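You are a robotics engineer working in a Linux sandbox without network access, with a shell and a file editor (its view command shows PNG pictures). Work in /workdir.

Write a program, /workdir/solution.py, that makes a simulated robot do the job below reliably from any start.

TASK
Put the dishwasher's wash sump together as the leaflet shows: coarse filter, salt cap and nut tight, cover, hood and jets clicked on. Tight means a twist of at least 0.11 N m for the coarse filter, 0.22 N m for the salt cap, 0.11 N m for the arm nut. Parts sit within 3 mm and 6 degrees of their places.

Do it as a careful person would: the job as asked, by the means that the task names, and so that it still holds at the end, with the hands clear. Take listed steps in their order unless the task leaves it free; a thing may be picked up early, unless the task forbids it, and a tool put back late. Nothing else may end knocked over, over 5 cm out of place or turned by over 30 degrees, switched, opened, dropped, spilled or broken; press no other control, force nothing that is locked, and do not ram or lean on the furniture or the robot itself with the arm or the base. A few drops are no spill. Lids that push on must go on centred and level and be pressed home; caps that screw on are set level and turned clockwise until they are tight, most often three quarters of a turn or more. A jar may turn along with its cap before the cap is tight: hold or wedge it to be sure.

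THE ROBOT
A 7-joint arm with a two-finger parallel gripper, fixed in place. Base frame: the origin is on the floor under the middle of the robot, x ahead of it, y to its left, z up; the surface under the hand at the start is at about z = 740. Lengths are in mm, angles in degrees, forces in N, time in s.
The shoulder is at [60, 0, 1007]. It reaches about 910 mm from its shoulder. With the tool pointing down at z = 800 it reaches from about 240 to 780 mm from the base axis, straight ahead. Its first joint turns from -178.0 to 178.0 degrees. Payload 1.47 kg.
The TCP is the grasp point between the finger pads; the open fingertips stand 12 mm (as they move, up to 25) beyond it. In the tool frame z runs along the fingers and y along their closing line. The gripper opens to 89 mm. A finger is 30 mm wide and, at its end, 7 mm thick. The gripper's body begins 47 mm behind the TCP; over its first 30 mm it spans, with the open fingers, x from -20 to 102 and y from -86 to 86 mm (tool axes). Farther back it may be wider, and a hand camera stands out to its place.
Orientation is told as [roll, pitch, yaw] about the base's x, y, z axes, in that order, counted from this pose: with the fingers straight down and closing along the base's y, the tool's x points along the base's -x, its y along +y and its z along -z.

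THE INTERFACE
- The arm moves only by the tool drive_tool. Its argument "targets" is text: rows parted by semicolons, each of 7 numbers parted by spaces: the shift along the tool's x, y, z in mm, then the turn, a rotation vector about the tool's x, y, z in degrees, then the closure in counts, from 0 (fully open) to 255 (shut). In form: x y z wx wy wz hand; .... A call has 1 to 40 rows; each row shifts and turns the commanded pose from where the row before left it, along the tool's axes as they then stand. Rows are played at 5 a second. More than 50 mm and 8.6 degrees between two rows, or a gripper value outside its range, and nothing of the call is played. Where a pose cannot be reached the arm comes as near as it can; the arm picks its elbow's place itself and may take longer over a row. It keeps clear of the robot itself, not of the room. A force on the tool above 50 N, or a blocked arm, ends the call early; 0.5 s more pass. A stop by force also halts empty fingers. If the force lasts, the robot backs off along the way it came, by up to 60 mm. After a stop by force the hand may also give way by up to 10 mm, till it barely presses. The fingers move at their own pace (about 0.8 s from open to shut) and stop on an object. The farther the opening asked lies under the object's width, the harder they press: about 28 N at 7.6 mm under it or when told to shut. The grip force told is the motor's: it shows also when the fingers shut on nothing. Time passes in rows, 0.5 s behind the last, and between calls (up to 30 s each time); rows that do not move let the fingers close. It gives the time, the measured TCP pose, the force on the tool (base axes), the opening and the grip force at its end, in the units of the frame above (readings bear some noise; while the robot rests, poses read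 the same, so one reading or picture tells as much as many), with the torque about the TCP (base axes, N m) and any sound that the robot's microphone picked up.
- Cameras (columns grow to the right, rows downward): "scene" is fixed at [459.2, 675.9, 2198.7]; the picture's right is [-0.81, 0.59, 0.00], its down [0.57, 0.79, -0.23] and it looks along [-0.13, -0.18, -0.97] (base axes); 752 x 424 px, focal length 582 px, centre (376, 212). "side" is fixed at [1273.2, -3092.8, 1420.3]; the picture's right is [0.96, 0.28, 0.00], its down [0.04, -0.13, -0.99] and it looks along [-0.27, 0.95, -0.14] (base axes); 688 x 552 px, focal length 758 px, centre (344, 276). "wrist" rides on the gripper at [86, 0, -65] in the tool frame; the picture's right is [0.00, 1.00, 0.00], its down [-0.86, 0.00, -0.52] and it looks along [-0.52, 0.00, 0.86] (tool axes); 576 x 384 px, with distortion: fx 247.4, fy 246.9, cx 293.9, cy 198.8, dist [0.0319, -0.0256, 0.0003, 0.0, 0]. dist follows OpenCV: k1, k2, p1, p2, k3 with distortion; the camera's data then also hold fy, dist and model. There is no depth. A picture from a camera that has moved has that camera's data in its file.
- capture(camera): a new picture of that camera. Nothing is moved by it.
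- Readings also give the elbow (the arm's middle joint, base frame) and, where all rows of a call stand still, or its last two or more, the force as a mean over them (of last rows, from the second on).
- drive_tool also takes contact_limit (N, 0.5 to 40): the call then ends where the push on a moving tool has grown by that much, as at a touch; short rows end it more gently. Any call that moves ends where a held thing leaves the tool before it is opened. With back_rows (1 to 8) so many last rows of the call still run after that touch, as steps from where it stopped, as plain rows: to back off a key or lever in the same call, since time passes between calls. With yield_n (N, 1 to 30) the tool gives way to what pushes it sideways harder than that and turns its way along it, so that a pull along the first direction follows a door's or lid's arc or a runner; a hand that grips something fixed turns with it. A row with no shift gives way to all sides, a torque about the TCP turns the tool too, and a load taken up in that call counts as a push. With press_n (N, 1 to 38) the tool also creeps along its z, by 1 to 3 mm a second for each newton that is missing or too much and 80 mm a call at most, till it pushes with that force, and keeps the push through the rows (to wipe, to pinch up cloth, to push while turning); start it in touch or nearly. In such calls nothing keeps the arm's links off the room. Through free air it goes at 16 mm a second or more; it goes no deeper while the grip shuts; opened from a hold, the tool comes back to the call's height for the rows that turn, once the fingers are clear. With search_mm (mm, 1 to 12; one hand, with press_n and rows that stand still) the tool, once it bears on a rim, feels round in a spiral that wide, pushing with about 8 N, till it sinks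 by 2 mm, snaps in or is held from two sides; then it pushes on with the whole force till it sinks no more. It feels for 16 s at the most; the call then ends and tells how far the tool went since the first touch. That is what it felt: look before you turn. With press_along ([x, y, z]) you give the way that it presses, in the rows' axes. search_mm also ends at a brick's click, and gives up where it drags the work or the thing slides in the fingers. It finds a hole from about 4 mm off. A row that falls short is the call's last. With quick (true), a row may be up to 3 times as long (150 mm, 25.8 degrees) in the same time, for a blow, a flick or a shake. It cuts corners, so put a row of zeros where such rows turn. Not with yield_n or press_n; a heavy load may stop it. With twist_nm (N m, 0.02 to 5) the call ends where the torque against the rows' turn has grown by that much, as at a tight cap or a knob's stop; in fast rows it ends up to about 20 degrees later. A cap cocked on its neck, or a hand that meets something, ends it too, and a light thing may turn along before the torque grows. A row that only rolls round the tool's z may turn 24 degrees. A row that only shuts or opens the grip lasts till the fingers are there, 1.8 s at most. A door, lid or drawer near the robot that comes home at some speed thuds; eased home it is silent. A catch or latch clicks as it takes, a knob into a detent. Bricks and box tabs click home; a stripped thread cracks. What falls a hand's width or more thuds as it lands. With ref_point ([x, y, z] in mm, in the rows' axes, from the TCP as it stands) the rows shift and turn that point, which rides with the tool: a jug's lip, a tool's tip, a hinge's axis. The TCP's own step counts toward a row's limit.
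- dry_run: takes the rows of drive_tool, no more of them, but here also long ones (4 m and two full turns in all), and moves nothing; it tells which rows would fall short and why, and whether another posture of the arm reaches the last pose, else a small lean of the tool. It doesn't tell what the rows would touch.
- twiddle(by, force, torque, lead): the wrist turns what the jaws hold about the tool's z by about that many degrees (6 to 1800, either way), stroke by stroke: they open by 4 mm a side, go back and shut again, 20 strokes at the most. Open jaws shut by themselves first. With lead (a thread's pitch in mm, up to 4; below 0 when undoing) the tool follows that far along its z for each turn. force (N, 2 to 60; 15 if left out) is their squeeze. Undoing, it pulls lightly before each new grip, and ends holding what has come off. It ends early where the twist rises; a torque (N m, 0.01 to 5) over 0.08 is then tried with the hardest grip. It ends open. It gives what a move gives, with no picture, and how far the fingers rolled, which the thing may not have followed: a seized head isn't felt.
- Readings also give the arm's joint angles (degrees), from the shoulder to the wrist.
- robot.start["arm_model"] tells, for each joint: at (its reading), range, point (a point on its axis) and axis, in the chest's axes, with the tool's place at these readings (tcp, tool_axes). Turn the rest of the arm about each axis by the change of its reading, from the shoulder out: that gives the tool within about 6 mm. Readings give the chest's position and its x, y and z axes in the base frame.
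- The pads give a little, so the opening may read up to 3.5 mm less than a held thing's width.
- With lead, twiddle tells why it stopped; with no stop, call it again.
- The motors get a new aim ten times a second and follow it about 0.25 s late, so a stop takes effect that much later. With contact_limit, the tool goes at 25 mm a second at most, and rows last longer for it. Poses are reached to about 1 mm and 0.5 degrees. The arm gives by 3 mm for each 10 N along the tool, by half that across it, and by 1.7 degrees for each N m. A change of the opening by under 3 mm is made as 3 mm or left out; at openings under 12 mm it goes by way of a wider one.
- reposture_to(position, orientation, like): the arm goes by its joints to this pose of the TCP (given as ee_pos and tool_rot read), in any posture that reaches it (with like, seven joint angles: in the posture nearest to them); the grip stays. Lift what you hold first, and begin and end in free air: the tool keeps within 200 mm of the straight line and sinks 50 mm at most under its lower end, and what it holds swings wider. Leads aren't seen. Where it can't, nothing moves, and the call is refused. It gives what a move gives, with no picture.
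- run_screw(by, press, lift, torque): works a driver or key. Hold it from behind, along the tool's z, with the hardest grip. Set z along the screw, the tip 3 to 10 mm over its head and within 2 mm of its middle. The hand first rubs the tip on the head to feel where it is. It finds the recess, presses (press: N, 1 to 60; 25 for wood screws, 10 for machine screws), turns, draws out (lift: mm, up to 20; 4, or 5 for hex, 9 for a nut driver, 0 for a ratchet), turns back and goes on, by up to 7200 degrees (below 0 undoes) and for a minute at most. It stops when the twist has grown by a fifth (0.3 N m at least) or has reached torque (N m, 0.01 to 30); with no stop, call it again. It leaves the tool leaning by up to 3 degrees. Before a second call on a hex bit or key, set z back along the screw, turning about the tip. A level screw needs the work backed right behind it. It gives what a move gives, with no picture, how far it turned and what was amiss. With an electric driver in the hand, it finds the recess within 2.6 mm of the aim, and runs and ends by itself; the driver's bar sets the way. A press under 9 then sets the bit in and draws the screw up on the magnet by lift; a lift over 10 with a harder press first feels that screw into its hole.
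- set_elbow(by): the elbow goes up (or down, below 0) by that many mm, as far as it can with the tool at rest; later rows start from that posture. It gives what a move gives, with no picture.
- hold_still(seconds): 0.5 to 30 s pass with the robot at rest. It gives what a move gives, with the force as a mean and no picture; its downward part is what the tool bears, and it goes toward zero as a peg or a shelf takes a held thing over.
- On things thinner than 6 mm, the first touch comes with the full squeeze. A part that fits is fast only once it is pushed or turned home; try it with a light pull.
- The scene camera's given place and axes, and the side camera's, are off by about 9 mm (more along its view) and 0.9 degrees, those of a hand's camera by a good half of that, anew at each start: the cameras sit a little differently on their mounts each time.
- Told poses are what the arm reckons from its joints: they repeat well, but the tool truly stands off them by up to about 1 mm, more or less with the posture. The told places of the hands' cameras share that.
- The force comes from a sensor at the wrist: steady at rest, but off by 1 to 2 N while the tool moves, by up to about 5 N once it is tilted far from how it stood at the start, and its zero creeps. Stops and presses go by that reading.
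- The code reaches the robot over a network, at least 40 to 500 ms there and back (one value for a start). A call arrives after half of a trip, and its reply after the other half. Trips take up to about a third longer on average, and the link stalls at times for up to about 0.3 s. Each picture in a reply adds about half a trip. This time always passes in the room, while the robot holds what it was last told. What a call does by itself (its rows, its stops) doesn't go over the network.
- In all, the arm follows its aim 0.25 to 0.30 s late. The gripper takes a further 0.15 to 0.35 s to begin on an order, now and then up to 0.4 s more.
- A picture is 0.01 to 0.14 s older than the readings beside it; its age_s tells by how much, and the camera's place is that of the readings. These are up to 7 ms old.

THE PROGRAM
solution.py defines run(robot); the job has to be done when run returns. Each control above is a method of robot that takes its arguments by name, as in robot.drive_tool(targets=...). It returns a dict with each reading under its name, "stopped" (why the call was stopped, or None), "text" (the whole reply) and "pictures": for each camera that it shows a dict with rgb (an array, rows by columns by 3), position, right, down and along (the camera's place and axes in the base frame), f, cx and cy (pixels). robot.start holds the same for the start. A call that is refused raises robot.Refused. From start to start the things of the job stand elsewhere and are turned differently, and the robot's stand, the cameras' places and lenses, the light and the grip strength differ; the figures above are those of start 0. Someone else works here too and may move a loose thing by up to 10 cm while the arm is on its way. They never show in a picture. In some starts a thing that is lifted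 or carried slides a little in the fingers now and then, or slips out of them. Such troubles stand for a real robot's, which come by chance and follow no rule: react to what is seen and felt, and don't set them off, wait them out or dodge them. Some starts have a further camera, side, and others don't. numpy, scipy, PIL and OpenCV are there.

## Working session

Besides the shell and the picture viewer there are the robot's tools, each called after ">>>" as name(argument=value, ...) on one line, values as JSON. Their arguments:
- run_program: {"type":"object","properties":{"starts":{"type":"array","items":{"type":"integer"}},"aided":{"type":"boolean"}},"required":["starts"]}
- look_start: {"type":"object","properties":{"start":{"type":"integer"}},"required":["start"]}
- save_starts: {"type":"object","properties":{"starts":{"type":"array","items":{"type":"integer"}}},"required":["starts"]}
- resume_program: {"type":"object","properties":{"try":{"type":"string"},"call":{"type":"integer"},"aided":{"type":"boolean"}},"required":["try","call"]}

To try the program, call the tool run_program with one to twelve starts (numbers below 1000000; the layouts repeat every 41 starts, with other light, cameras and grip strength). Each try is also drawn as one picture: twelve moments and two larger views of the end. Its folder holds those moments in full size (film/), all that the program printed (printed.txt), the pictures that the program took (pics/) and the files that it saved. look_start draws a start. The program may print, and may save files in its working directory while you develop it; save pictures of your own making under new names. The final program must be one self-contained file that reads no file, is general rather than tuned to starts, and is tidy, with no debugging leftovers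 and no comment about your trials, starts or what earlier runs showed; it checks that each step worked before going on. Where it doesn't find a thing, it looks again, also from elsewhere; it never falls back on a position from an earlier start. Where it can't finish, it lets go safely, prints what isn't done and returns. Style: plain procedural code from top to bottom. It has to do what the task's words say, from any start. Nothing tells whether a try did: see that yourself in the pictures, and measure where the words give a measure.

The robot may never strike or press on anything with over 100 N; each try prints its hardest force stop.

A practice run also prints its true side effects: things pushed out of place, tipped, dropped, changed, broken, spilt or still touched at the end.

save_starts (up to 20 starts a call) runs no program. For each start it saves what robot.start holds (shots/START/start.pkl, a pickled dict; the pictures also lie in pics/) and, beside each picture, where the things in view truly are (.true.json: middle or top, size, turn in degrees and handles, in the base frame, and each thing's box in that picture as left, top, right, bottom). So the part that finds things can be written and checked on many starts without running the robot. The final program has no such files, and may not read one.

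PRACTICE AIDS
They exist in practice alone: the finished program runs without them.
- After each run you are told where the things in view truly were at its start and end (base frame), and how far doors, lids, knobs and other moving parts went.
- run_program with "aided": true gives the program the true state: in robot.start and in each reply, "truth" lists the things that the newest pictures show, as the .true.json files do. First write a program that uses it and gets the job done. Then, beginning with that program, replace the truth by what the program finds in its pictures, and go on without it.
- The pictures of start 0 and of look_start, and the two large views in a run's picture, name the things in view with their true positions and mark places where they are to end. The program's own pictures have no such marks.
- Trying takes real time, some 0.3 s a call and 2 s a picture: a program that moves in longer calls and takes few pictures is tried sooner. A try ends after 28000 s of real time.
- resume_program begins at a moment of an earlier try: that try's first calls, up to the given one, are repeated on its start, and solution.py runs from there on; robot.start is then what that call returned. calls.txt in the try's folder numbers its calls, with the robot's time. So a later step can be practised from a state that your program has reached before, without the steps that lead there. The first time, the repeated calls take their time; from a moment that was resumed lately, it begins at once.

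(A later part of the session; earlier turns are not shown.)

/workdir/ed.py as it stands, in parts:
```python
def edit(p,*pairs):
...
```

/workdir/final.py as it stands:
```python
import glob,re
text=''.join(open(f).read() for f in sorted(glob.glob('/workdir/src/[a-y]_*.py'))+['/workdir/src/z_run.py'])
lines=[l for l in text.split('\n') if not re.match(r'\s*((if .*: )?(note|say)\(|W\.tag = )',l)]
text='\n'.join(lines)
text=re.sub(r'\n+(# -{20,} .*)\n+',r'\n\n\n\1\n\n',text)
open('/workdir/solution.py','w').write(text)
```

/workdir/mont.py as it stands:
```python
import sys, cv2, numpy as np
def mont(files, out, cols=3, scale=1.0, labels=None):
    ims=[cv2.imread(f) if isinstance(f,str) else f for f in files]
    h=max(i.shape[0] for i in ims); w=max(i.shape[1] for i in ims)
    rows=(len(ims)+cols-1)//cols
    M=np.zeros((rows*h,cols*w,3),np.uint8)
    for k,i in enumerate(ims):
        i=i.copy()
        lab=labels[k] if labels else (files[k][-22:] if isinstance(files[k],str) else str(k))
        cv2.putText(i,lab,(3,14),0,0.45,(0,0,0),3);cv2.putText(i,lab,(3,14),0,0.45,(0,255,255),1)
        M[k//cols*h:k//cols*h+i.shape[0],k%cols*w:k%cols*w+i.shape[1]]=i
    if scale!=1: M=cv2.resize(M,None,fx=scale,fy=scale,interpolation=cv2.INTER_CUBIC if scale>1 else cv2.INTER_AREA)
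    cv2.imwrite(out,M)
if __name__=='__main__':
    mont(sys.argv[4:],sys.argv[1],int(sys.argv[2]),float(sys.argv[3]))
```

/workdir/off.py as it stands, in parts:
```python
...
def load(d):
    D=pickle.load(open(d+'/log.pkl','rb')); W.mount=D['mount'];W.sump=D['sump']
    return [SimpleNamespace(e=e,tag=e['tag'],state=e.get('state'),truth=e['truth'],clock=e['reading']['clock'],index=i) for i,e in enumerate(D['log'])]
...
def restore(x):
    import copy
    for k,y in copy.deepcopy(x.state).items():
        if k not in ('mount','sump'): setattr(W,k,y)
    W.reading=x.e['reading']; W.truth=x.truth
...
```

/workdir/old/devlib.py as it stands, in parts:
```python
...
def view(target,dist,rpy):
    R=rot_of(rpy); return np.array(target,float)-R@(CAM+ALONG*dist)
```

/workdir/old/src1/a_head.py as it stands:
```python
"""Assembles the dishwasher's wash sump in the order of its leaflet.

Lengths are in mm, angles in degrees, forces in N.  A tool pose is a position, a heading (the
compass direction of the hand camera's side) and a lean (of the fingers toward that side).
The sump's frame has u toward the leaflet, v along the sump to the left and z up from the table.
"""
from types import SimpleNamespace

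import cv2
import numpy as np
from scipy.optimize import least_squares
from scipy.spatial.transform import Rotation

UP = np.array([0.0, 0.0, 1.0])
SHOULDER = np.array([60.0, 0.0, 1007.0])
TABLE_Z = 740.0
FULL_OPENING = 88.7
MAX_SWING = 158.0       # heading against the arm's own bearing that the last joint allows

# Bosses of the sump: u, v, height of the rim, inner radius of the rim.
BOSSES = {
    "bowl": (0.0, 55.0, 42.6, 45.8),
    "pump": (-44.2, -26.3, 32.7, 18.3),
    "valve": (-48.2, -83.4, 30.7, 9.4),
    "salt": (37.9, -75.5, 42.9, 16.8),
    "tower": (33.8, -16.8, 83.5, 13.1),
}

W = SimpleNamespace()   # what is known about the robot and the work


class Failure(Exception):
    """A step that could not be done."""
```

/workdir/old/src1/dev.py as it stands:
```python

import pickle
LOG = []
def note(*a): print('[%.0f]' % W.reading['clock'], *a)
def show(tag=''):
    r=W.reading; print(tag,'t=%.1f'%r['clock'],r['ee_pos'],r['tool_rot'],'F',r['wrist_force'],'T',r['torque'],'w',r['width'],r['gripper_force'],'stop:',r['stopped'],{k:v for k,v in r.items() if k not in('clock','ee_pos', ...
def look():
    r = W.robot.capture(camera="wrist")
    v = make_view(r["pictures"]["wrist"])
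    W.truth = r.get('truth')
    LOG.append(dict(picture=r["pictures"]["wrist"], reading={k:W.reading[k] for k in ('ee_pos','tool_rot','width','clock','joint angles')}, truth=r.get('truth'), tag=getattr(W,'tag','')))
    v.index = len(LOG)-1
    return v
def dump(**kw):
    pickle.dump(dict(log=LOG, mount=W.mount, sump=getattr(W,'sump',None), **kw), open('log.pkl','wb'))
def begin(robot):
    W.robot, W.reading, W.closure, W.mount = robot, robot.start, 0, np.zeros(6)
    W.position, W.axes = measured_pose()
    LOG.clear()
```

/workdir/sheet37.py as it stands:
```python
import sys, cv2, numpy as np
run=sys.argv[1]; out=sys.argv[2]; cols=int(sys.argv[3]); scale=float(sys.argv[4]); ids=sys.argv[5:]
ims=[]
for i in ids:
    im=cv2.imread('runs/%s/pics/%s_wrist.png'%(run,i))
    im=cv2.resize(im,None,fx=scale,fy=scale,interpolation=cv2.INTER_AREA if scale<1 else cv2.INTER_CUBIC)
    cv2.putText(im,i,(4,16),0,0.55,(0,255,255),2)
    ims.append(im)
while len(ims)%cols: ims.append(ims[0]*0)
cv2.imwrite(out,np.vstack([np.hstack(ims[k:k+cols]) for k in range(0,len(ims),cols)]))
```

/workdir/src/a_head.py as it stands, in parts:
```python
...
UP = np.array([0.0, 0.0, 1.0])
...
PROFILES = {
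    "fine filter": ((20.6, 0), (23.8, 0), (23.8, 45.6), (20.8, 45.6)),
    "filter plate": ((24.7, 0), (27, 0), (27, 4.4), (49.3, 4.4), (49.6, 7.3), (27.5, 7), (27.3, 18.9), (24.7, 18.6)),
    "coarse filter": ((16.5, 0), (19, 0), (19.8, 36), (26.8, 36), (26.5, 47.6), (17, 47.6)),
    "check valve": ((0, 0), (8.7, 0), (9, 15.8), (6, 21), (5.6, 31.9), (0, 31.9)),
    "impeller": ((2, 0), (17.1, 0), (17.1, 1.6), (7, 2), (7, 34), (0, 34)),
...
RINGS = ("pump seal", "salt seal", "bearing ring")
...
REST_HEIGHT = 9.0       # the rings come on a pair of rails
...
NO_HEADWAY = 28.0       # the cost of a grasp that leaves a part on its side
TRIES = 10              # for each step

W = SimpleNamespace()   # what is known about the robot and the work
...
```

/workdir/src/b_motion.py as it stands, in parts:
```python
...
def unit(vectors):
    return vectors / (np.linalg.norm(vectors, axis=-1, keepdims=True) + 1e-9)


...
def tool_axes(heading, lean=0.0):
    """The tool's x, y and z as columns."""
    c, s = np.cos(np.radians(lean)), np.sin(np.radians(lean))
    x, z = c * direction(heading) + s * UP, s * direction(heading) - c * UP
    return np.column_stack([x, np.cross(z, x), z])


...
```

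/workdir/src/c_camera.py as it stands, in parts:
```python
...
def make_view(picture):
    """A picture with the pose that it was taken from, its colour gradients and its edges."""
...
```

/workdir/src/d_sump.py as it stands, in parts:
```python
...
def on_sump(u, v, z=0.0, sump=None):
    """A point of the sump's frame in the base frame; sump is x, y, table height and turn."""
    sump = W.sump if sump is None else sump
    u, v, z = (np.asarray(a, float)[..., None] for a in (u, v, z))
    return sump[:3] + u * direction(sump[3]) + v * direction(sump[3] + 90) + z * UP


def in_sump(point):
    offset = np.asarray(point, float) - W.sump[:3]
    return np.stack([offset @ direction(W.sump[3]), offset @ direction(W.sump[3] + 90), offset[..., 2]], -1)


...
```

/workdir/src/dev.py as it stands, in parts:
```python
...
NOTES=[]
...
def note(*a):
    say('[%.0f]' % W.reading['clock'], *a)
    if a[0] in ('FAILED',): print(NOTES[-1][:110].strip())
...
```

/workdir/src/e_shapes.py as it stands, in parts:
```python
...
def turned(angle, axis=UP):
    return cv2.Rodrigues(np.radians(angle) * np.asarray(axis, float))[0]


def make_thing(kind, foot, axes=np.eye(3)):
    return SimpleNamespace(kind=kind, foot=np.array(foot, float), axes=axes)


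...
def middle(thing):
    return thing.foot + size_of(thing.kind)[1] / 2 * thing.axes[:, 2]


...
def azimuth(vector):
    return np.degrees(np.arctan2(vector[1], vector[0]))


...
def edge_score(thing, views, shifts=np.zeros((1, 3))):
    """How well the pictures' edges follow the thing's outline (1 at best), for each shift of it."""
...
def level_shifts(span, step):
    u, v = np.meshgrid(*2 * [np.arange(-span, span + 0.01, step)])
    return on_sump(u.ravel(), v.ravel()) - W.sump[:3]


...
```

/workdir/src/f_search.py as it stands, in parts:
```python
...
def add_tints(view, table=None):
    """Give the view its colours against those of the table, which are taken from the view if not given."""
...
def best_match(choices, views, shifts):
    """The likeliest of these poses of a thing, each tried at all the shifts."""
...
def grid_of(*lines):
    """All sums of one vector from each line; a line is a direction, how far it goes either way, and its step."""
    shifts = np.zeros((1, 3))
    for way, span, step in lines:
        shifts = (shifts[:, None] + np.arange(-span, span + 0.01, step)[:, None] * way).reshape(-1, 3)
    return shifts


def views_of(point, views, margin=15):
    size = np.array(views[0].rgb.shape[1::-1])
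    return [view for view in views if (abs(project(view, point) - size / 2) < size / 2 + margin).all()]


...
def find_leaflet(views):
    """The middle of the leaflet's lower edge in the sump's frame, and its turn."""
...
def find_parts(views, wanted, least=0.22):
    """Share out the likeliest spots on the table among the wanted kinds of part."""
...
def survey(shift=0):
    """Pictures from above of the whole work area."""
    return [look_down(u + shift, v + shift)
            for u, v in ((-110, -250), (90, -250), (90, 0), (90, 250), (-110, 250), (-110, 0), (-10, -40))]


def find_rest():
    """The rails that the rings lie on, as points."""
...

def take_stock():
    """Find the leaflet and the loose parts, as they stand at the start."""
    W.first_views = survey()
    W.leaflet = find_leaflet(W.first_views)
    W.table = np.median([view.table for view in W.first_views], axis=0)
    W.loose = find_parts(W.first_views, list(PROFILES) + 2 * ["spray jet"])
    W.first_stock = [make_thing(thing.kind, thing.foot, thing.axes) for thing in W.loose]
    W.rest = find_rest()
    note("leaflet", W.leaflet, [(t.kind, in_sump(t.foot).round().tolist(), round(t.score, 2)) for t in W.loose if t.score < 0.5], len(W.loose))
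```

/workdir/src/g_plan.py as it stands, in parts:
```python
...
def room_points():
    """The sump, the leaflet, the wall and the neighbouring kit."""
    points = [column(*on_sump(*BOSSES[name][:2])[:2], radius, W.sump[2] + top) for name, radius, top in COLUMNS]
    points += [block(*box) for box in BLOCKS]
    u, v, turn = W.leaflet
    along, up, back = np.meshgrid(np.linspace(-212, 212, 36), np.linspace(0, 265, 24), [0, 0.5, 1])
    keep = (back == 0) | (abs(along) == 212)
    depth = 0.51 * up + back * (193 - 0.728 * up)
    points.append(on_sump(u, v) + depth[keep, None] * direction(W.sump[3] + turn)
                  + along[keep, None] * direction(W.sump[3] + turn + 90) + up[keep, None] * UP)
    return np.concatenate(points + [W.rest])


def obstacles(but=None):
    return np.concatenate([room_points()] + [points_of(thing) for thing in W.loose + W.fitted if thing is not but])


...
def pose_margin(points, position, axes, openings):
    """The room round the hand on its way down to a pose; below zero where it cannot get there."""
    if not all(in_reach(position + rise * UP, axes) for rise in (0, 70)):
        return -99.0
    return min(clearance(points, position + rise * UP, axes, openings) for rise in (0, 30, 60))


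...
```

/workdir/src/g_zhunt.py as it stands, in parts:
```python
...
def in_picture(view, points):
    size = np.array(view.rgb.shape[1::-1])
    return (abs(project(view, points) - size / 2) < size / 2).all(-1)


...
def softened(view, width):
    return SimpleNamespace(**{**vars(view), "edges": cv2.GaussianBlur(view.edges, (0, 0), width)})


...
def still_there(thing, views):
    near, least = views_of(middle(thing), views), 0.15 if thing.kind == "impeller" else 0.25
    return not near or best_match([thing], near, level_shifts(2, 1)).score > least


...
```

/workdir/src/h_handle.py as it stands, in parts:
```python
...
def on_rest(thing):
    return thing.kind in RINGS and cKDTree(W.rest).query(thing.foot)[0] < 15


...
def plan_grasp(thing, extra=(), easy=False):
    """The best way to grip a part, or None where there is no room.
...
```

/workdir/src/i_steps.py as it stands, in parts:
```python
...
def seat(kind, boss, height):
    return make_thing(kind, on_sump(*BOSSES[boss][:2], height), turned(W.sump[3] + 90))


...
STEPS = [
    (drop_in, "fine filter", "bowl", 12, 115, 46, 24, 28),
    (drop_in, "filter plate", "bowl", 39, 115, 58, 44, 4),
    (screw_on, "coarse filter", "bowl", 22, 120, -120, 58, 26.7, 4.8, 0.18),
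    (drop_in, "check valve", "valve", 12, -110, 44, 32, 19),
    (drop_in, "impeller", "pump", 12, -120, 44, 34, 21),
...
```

```bash
cd /workdir; cat > y2.py <<'E'
exec(open('off.py').read())
L=load('runs/038_start53'); restore(L[25])
A=np.array([[0,1,0],[-0.856,0,-0.518],[-0.518,0,0.856]])
def pic(i,run='037_start53',width=88.7):
    p=json.load(open('runs/%s/pics/%s_wrist.json'%(run,i))); p['rgb']=cv2.imread('runs/%s/pics/%s_wrist.png'%(run,i))[...,::-1].copy()
    C=np.array([p['right'],p['down'],p['along']]); u,_,vt=np.linalg.svd(C.T@A); R=u@vt
    W.reading=dict(ee_pos=np.array(p['position'])-R@[86,0,-65],tool_rot=Rotation.from_matrix(R@np.diag([-1.,1,-1])).as_euler('xyz',degrees=True),width=width,clock=0)
    return add_tints(make_view(p))
def show(): 
    for t in W.loose: print('  ',t.kind,in_sump(t.foot).round(1),round(t.score,2))
if __name__=='__main__':
  W.loose=[];W.fitted=[]
  V=[pic(i) for i in '049 052 054 057 059 063 065'.split()]
  W.first_views=V; W.leaflet=find_leaflet(V); print(W.leaflet)
  W.loose=find_parts(V,list(PROFILES)+2*['spray jet']); show(); W.rest=find_rest(); print(in_sump(W.rest[[1,-2]]))
  V=[pic(i) for i in '284 286 288 290 292 295 298'.split()]
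  for t in W.loose: print(t.kind, still_there(t,V), best_match([t], views_of(middle(t),V), level_shifts(2, 1)).score)
E
timeout 500 python y2.py
```

```text
(205.0, 8.0, -1.0)
   bearing ring [ -35.7 -214.2    9. ] 0.86
   fine filter [ 13.6 210.9   0. ] 0.8
   salt seal [  35.7 -236.7    9. ] 0.79
   pump seal [ 116.6 -262.5    9. ] 0.76
   salt cap [ 139.7 -138.7    0. ] 0.76
   valve hood [-100.  -252.8    0. ] 0.73
   filter plate [-93.1 215.8   0. ] 0.68
   spray jet [ 190.2 -256.     0. ] 0.68
   spray jet [  51.1 -339.8    0. ] 0.67
   coarse filter [116.5 122.1   0. ] 0.66
   pump cover [109.8 220.2   0. ] 0.65
   spray arm [-148.3   -6.1    0. ] 0.65
   spray jet [-162.3 -247.6    0. ] 0.63
   arm nut [-154.7 -325.6    0. ] 0.6
   check valve [   7.1 -163.7    0. ] 0.53
   impeller [ -6.4 312.5   0. ] 0.35
[[ -61.62773439 -205.97227428    9.        ]
 [ 144.25153933 -271.31540439    9.        ]]
bearing ring False 0.07565569256681252
fine filter False -0.0121812194795315
salt seal True 0.47205882036591484
pump seal False -0.017550125059659583
salt cap True 0.7706462667147074
valve hood False -0.024356933177465807
filter plate False -0.04379399311479499
spray jet True 0.6856013001140785
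spray jet True 0.6569131407618082
coarse filter False 0.09087243820384149
pump cover False 0.002717424080213467
spray arm True 0.6554834969936101
spray jet True 0.6063869096738085
arm nut True 0.601449064894477
check valve False 0.01334431342292487
impeller False 0.038312564964184205
```

```bash
cd /workdir; python sheet37.py 037_start53 /tmp/s1.png 3 1.0 049 052 065 284 286 298 218 223 334
```

```text
(no output)
```

View /tmp/s1.png

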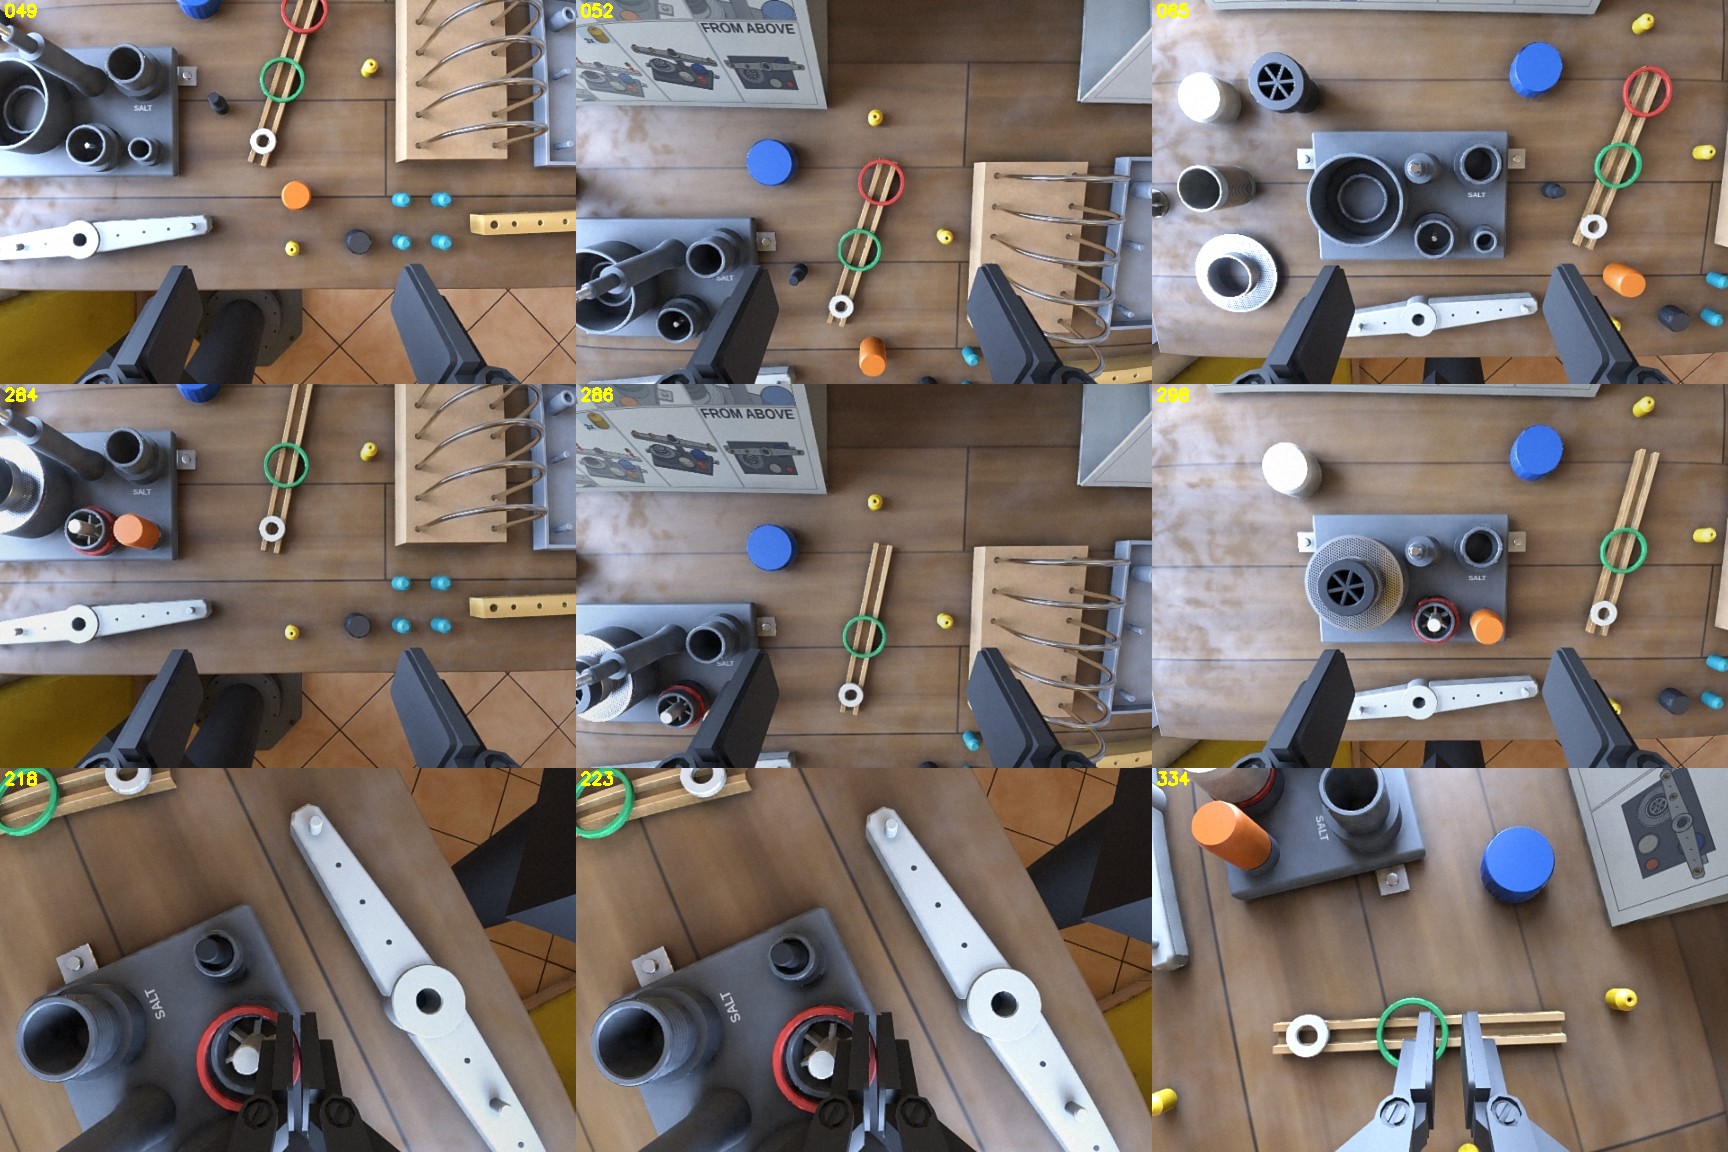

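```bash
cd /workdir; cat > y3.py <<'E'
exec(open('y2.py').read().split("if __name__")[0])
ring=make_thing('bearing ring',on_sump(-35.7,-214.2,9))
for i in '065 068 079 090 093 103 115 117 126 151 157 167 173 179 189 197 200 209 218 223 229 233 236 245 263 268 284'.split():
    v=pic(i,width=0)
    if in_picture(v,ring.foot):
        b=best_match([ring],[v],level_shifts(16,0.5)); print(i,in_sump(v.tcp).round(),in_sump(b.foot).round(1),round(b.score,2))
    else: print(i,in_sump(v.tcp).round())
E
timeout 500 python y3.py;  python sheet37.py 037_start53 /tmp/s1.png 3 1.0 157 167 173 189 197 200 209 236 245
```

```text
065 [-24. -41. 203.] [ -35.2 -213.7    9. ] 0.79
068 [ 14. 211.  84.]
079 [ -0.  55. 112.] [ -49.2 -198.7    9. ] 0.14
090 [ -1.  55. 102.] [ -34.7 -198.2    9. ] 0.05
093 [-93. 216.  82.]
103 [  0.  55. 104.] [ -42.2 -198.7    9. ] 0.05
115 [ 0. 55. 99.] [ -25.2 -208.2    9. ] 0.06
117 [117. 122.  86.] [ -34.2 -211.7    9. ] 0.43
126 [ -0.  55. 132.] [ -34.2 -211.7    9. ] 0.63
151 [ -0.  55. 113.] [ -51.7 -230.2    9. ] 0.0
157 [   7. -164.   85.] [ -36.2 -212.7    9. ] 0.55
167 [-48. -84. 105.]
173 [-49. -84.  90.]
179 [ -6. 312.  86.]
189 [-44. -27. 107.]
197 [-44. -27.  93.]
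200 [  94. -248.   90.] [ -36.2 -214.2    9. ] 0.73
209 [-63.  -8.  89.] [ -40.7 -223.2    9. ] 0.7
218 [-65. -15.  63.] [ -40.2 -223.2    9. ] 0.61
223 [-66. -16.  63.] [ -40.2 -223.7    9. ] 0.63
229 [-67. -16.  63.] [ -40.7 -223.7    9. ] 0.65
233 [-44. -27.  86.]
236 [-100. -254.   85.] [ -50.2 -200.7    9. ] 0.08
245 [-48. -83.  94.]
263 [-48. -85.  96.]
268 [110. 220.  83.]
284 [-149. -250.  200.] [ -40.2 -225.2    9. ] 0.85
```

View /tmp/s1.png

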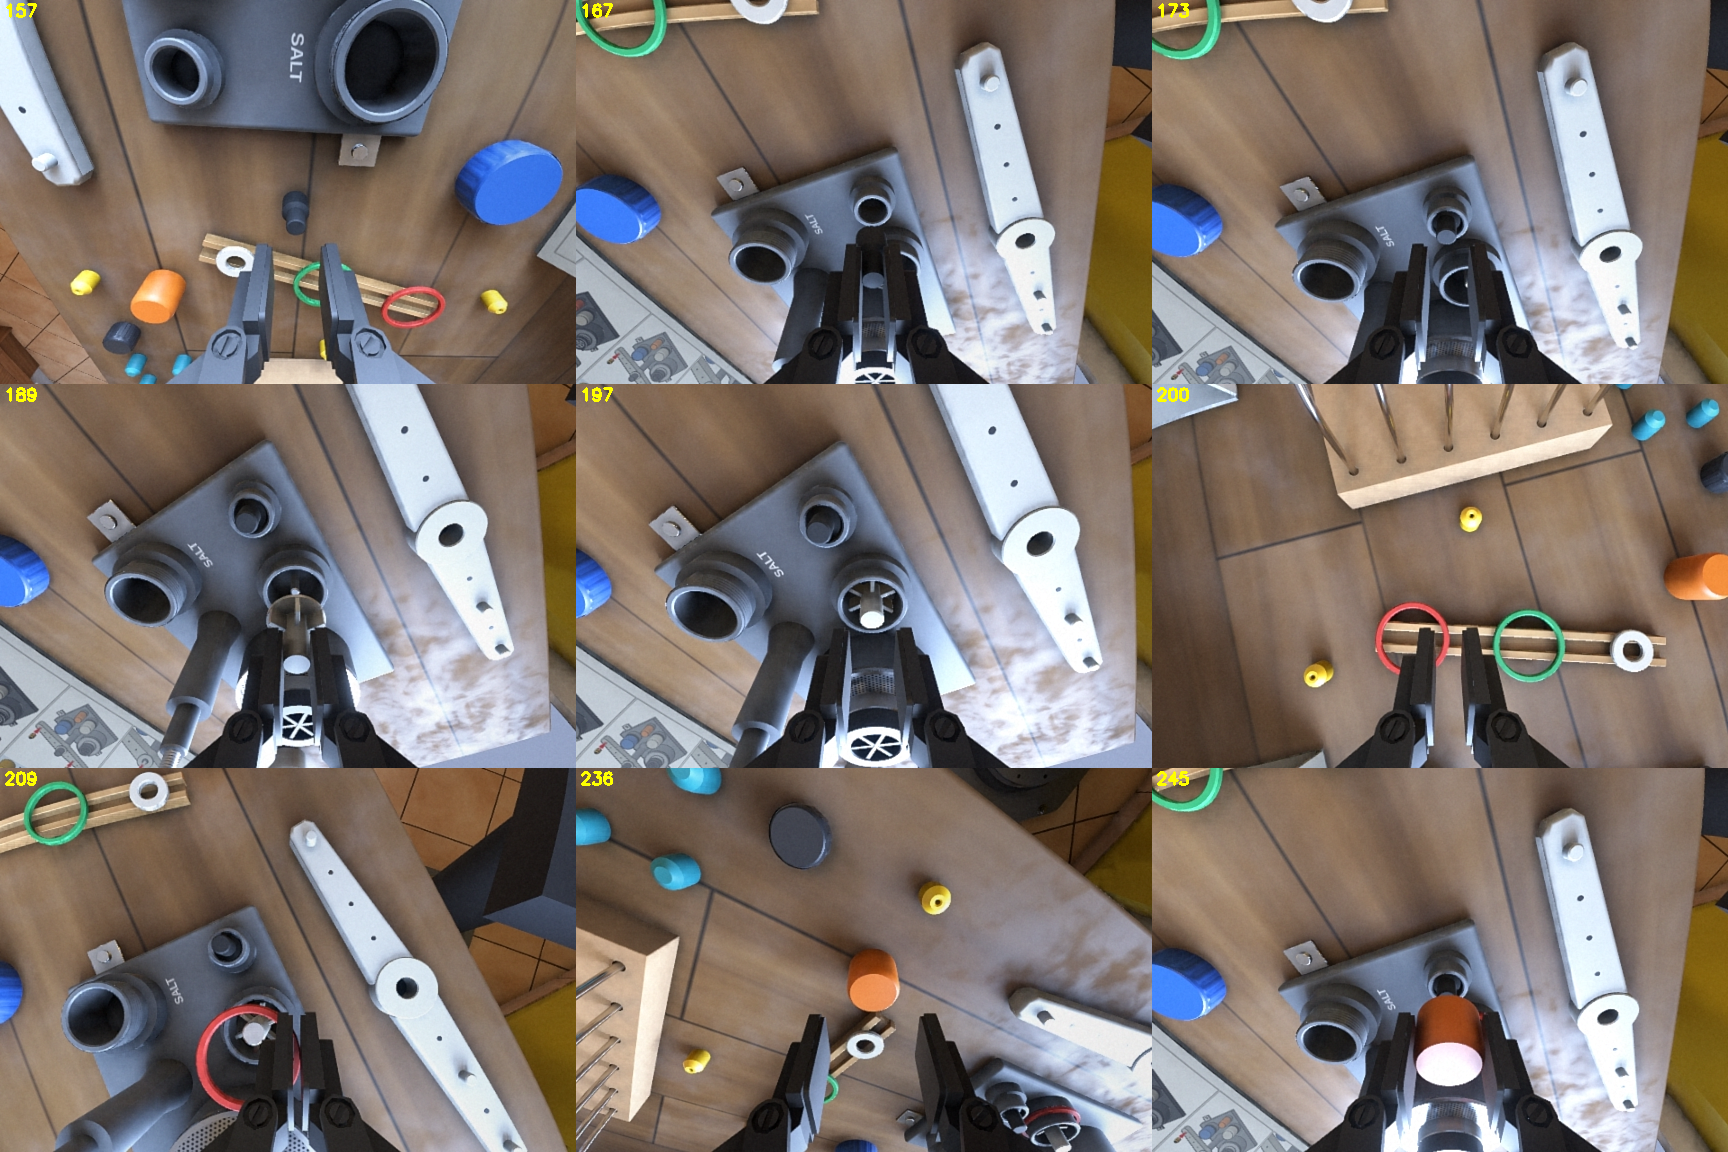

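```bash
cd /workdir; grep -n "W\.rest\|find_rest\|REST_HEIGHT\|on_rest" src/*.py | cut -c1-170; ls src; cat ed.py; sed -n '/^def outline/,/^def shifted/p' src/e_*.py src/d_*.py 2>/dev/null | head -5
```

```text
src/a_head.py:73:REST_HEIGHT = 9.0       # the rings come on a pair of rails
src/f_search.py:154:        heights = (REST_HEIGHT, 0) if kind in RINGS else (0,)
src/f_search.py:180:def find_rest():
src/f_search.py:199:    W.rest = find_rest()
src/g_plan.py:44:    return np.concatenate(points + [W.rest])
src/h_handle.py:8:def on_rest(thing):
src/h_handle.py:9:    return thing.kind in RINGS and cKDTree(W.rest).query(thing.foot)[0] < 15
src/h_handle.py:20:    height = max(point[2] + tips - 2.5 * on_rest(thing), W.sump[2] + 0.5) + (15 - inset) * abs(slant)
src/h_handle.py:138:        if room > (-2.6 if on_rest(thing) else 0.5) and value > best_value:
a_head.py
b_motion.py
c_camera.py
d_sump.py
dev.py
e_shapes.py
f_search.py
g_plan.py
g_zhunt.py
h_handle.py
i_steps.py
z_run.py
zz_dev.py
def edit(p,*pairs):
    p='/workdir/src/'+p; s=open(p).read()
    for a,b in pairs:
        if isinstance(a,tuple):
            i=s.index(a[0]); j=s.index(a[1],i) if a[1] else len(s); s=s[:i]+b+s[j:]
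        else:
            assert a in s,(p,a); s=s.replace(a,b)
    open(p,'w').write(s)
def outline(thing, view):
    """The thing's edge points, their tangents and its surface points that face the view."""
    eye = (camera(view)[1] - middle(thing)) @ thing.axes
    slope = np.degrees(np.arctan2(eye[2], np.hypot(*eye[:2])))
    distance = 1.2 ** round(np.log(np.linalg.norm(eye)) / np.log(1.2))
```

```bash
cd /workdir; cp -r src old/src_038; sed -n 175,202p src/f_search.py; sed -n '/^def look_again/,$p' src/g_zhunt.py; cat src/z_run.py | tail -22; python - <<'E'
from ed import edit
edit('e_shapes.py',('''def outline(thing, view):
    """The thing's edge points, their tangents and its surface points that face the view."""
''','''def rail_points(rails, lines):
    """Points on top of the rails that the rings come on, in lines at these distances from their middle."""
    along, across = np.meshgrid(np.arange(-108, 109, 4), lines)
    return rails.foot + np.column_stack([along.ravel(), across.ravel()]) @ rails.axes.T[:2] + REST_HEIGHT * UP


def outline(thing, view):
    """The thing's edge points, their tangents and its surface points that face the view."""
    if thing.kind == "rails":
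        return rail_points(thing, (-11.2, -5.2, 5.2, 11.2)), thing.axes[:, 0], None
'''))
edit('f_search.py',(('def find_rest():','def take_stock'),'''def rails_under_rings():
    """The rails, by the places of the rings on them; None if that cannot be told."""
    rings = {thing.kind: thing.foot for thing in W.loose if thing.kind in RINGS and in_sump(thing.foot)[2] > 5}
    if len(rings) < 2:
        return None
    order = [kind for kind in RINGS if kind in rings]
    along = unit(rings[order[0]] - rings[order[-1]])
    centre = rings[order[0]] - {"pump seal": 79, "salt seal": -5}[order[0]] * along
    return make_thing("rails", centre - REST_HEIGHT * UP, turned(azimuth(along)))


def follow_rails(views):
    """Find the rails again near where they were, since a touch may shift them."""
    near = [softened(view, 0.8) for view in views_of(W.rails.foot, views)]
    best, found = 0.2, W.rails
    for angle in np.arange(-20, 20.1, 1.0) if near else []:
        rails = make_thing("rails", W.rails.foot, turned(angle) @ W.rails.axes)
        shifts = grid_of((rails.axes[:, 0], 40, 4), (rails.axes[:, 1], 39, 1.5))
        scores = edge_score(rails, near, shifts)
        if scores.max() > best:
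            best, found = scores.max(), make_thing("rails", rails.foot + shifts[scores.argmax()], rails.axes)
    note('rails', in_sump(found.foot).round(1), round(azimuth(found.axes[:, 0]) - W.sump[3], 1), round(best, 2))
    W.rails = found


'''),('W.rest = find_rest()','W.rails = rails_under_rings()'))
E
cat > y4.py <<'E'
exec(open('y2.py').read().split("if __name__")[0])
import os
W.loose=L[20].state['loose']; W.loose=[t for x in L if 'locate' in x.tag for t in x.state['loose']][:16]
W.rails=rails_under_rings(); print(W.rails.foot, azimuth(W.rails.axes[:,0]))
ids=sorted(int(f[:-10]) for f in os.listdir('runs/037_start53/pics') if f.endswith('wrist.png'))
for s in (49,284,459,494,533,590,650,713,769,827,883):
    k=ids.index(s); V=[pic('%03d'%i) for i in ids[k:k+7]]
    t=time.time(); follow_rails(V); print(s,NOTES[-1].strip(),W.rails.foot.round(1),round(azimuth(W.rails.axes[:,0]),1),round(time.time()-t,1))
E
timeout 500 python y4.py
```

```text
    """Pictures from above of the whole work area."""
    return [look_down(u + shift, v + shift)
            for u, v in ((-110, -250), (90, -250), (90, 0), (90, 250), (-110, 250), (-110, 0), (-10, -40))]


def find_rest():
    """The rails that the rings lie on, as points."""
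    rings = {thing.kind: thing.foot for thing in W.loose if thing.kind in RINGS and in_sump(thing.foot)[2] > 5}
    if len(rings) < 2:
        return np.zeros((0, 3))
    order = [kind for kind in RINGS if kind in rings]
    along = unit(rings[order[0]] - rings[order[-1]])
    centre = rings[order[0]] - {"pump seal": 79, "salt seal": -5}[order[0]] * along
    return np.array([centre + a * along + b * np.cross(UP, along)
                     for a in np.arange(-108, 109, 4) for b in (-11, 0, 11)])


def take_stock():
    """Find the leaflet and the loose parts, as they stand at the start."""
    W.first_views = survey()
    W.leaflet = find_leaflet(W.first_views)
    W.table = np.median([view.table for view in W.first_views], axis=0)
    W.loose = find_parts(W.first_views, list(PROFILES) + 2 * ["spray jet"])
    W.first_stock = [make_thing(thing.kind, thing.foot, thing.axes) for thing in W.loose]
    W.rest = find_rest()
    note("leaflet", W.leaflet, [(t.kind, in_sump(t.foot).round().tolist(), round(t.score, 2)) for t in W.loose if t.score < 0.5], len(W.loose))
def look_again(needed):
    """Check that the loose parts lie where they did, and find those that do not; the needed kind must turn up."""
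    views = survey()
    W.loose = [thing for thing in W.loose if still_there(thing, views)]
    note("missing", missing_kinds(), W.tumbled)
    moved = [kind for kind in missing_kinds() if kind not in W.tumbled]
    W.loose += find_parts(views, moved)
    W.tumbled.update(moved)
    for first, shift in ((0, -35), (3, 30)):
        for kind in missing_kinds():
            if not first or kind == needed:
                W.loose += filter(None, [hunt(kind, views, first)])
        if not any(thing.kind == needed for thing in W.loose):
            W.loose += find_parts(survey(shift), [needed], 0.3)
        if any(thing.kind == needed for thing in W.loose):
            return
    raise NotFound("the %s was not found" % needed)
            elif W.held:
                set_aside(firm=False)
            withdraw()
            return
        except (Mishap, W.robot.Refused):
            continue


def run(robot):
    vars(W).update(robot=robot, reading=robot.start, closure=0, mount=np.zeros(6), sump=None, held=None, heard="",
                   loose=[], fitted=[], tumbled=set(), blocked=[], rest=np.zeros((0, 3)), leaflet=(140, 20, 0))
    W.position, W.axes = measured_pose()
    try:
        measure_sump(find_sump())
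        take_stock()
        for step in STEPS:
            carry_out(*step)
        print("The sump is put together.")
    except (Mishap, robot.Refused) as failure:
        print("Stopped: %s. Not fitted: %s." % (failure, ", ".join(step[1] for step in STEPS[len(W.fitted):])))
    if W.sump is not None:
        finish()
[546.88859338 295.12055202 740.0029798 ] 27.530372971668182
49 [0] rails [  41.3 -238.7    0. ] -17.7 0.49 [546.9 295.1 740. ] 27.5 1.6
284 [0] rails [  40.1 -244.6    0. ] -11.7 0.54 [550.2 290.1 740. ] 33.5 1.3
459 [0] rails [  56.  -246.4    0. ] -11.7 0.76 [562.7 300.2 740. ] 33.5 0.9
494 [0] rails [  56.  -246.4    0. ] -11.7 0.77 [562.7 300.2 740. ] 33.5 1.0
533 [0] rails [  55.7 -247.9    0. ] -11.7 0.76 [563.5 299.  740. ] 33.5 1.2
590 [0] rails [  55.7 -247.9    0. ] -11.7 0.76 [563.5 299.  740. ] 33.5 1.2
650 [0] rails [  55.5 -249.3    0. ] -9.7 0.76 [564.4 297.7 740. ] 35.5 1.2
713 [0] rails [  55.5 -249.3    0. ] -10.7 0.74 [564.4 297.7 740. ] 34.5 1.2
769 [0] rails [  54.9 -263.4    0. ] -18.7 0.78 [574.  287.4 740. ] 26.5 1.0
827 [0] rails [  54.9 -263.4    0. ] -18.7 0.78 [574.  287.4 740. ] 26.5 1.2
883 [0] rails [  54.9 -263.4    0. ] -18.7 0.77 [574.  287.4 740. ] 26.5 1.1
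```

```bash
cd /workdir; python - <<'E'
import glob,json
for f in sorted(glob.glob('shots/*/*true.json')+glob.glob('shots/*/pics/*true.json'))[:60]:
    d=json.load(open(f)); d=d if isinstance(d,list) else d.get('things',d)
    r=[t for t in d if t.get('name')=='ring rest']
    if r: print(r[0]); break
E
python - <<'E'
from ed import edit
edit('g_plan.py',('return np.concatenate(points + [W.rest])','''if W.rails:
        points.append(rail_points(W.rails, (-11, 0, 11)))
    return np.concatenate(points)'''),('"""The sump, the leaflet, the wall and the neighbouring kit."""','"""The sump, the leaflet, the rails, the wall and the neighbouring kit."""'))
edit('h_handle.py',('''def on_rest(thing):
    return thing.kind in RINGS and cKDTree(W.rest).query(thing.foot)[0] < 15''','''def on_rails(thing):
    if thing.kind not in RINGS or not W.rails:
        return False
    return np.linalg.norm(rail_points(W.rails, (-11, 0, 11)) - thing.foot, axis=1).min() < 15'''),('on_rest','on_rails'))
edit('z_run.py',('rest=np.zeros((0, 3))','rails=None'))
edit('g_zhunt.py',('''    views = survey()
    W.loose = [thing''','''    views = survey()
    if W.rails:
        follow_rails(views)
    W.loose = [thing'''))
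edit('a_head.py',('REST_HEIGHT = 9.0       #','RAIL_HEIGHT = 9.0       #'))
edit('e_shapes.py',('REST_HEIGHT','RAIL_HEIGHT'))
edit('f_search.py',('REST_HEIGHT','RAIL_HEIGHT'))
E
grep -n "rest" src/dev.py src/zz_dev.py e33.py | head; cat e33.py; cat src/zz_dev.py
```

```text
{'name': 'ring rest', 'centre': [522.0, 281.0, 744.0], 'size': [22.0, 215.0, 9.0], 'yaw': -44.0, 'tilt': 0, 'foot_top_z': [740.0, 749.0], 'box': [374, 244, 404, 251]}

true_go = go
def go(poses):
    lateral = np.linalg.norm((poses[-1][0] - W.position)[:2]) > 30
    if W.held and getattr(W, 'drop', None) is not None and (lateral or (W.drop < 0.3 and poses[-1][0][2] > W.position[2] + 30)):
        k = len(poses) - 1 if not lateral else int(max(0, W.drop - 0.3) / 0.7 * max(0, len(poses) - 2)); W.drop = None
        poses = poses[:k + 3] + 2 * poses[:k + 3][-1:]
        rows = []
        for i, (position, axes) in enumerate(poses):
            shift = W.axes.T @ (position - W.position); turn = Rotation.from_matrix(W.axes.T @ axes).as_rotvec(degrees=True)
            rows.append(" ".join("%.3f" % x for x in [*shift, *turn]) + " %d" % (counts(W.grip_width + 12) if i >= k else 255))
            W.position, W.axes = position, axes
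        W.reading = W.robot.drive_tool(targets="; ".join(rows))
        W.position, W.axes = measured_pose()
        note("DROPPED", W.held.kind, in_sump(W.position).round())
        held, W.held = W.held, None
        set_opening(W.grip_width + 14); W.held = held
        set_opening(0)
    return true_go(poses)
true_carry = carry_out
def carry_out(fit, kind, *details):
    W.drop = RNG().uniform(0, 1) if RNG().uniform() < SHARE else None
    dropped, t0 = W.drop is not None, W.reading['clock']
    try:
        true_carry(fit, kind, *details)
        if dropped: note("RECOVERED", kind, round(W.reading['clock'] - t0)); print("OK", kind, round(W.reading['clock'] - t0))
    except (Mishap, W.robot.Refused):
        note("FAILED", kind)
        if W.held: raise
        withdraw()
        if kind in missing_kinds(): W.fitted.append(make_thing(kind, on_sump(-400, 0, -300)))
        if kind in ("spray arm",): raise
def RNG():
    if not hasattr(W, 'rng') or W.rng_for is not W.robot.start["joint angles"]:
        W.rng_for = W.robot.start["joint angles"]; W.rng = np.random.default_rng(int(abs(sum(W.rng_for)) * 10) + SALT)
    return W.rng
true_note = note
def note(*a):
    if a[0] == "LOST": say('[%.0f]' % W.reading['clock'], *a)
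    else: true_note(*a)
TRIES = 7
SALT, SHARE, STEPS = 2, 0.6, STEPS[6:]


true_run = run
def run(robot):
    LOG.clear(); NOTES.clear(); W.tag = ''
    try:
        true_run(robot)
        note("END", len(W.fitted)); look()
    except Exception:
        import traceback
        say(traceback.format_exc()); print("CRASH", traceback.format_exc()[-200:])
    finally:
        dump()
```

```bash
cd /workdir; sed -i 's/^TRIES = 10  /TRIES = 12  /' src/a_head.py; cat > y4.py <<'E'
exec(open('y2.py').read().split("if __name__")[0])
import os
W.loose=[t for x in L if 'locate' in x.tag for t in x.state['loose']][:16]
W.rails=rails_under_rings(); W.loose=[t for t in W.loose if t.kind in ('spray arm','spray jet','arm nut')]
W.fitted=[seat(*st[1:4]) for st in STEPS[:10]]
W.position=on_sump(37.8,-75.4,90); W.axes=tool_axes(W.sump[3]-100)
ids=sorted(int(f[:-10]) for f in os.listdir('runs/037_start53/pics') if f.endswith('wrist.png'))
for s in (284,459,533,650,713,769):
    k=ids.index(s); V=[pic('%03d'%i) for i in ids[k:k+7]]
    follow_rails(V); r=find_parts(V,['bearing ring'])[0]; g=plan_grasp(r)
    print(s,in_sump(r.foot).round(1),on_rails(r),g and (round(g.heading-azimuth(W.rails.axes[:,0])),g.lean,round(g.cost,1),g.width,round(pose_margin(obstacles(),g.position,tool_axes(g.heading,g.lean),(g.width,g.gap)),1)))
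E
timeout 500 python y4.py
```

```text
284 [ -40.3 -225.5    9. ] True (-3, 0, 0.9, 29, 0.4)
459 [ -21.  -203.4    0. ] False (-90, -10, 6.6, 29, 5.5)
533 [ -27.9 -203.     0. ] False (-90, -10, 6.6, 29, 5.9)
650 [ -37.9 -206.9    0. ] False (-83, 0, 0.2, 29, 1.8)
713 [ -49.1 -204.8    0. ] False (-62, 0, 0.4, 29, 6.6)
769 [ -46.5 -182.9    0. ] False (-91, 0, 0.0, 29, 16.7)
```

```bash
cd /workdir; python final.py; python lint.py; python -c "import solution"; grep -n "TRIES =" solution.py
```

```text
unused globals ['run']
long []
90:TRIES = 12              # for each step
```

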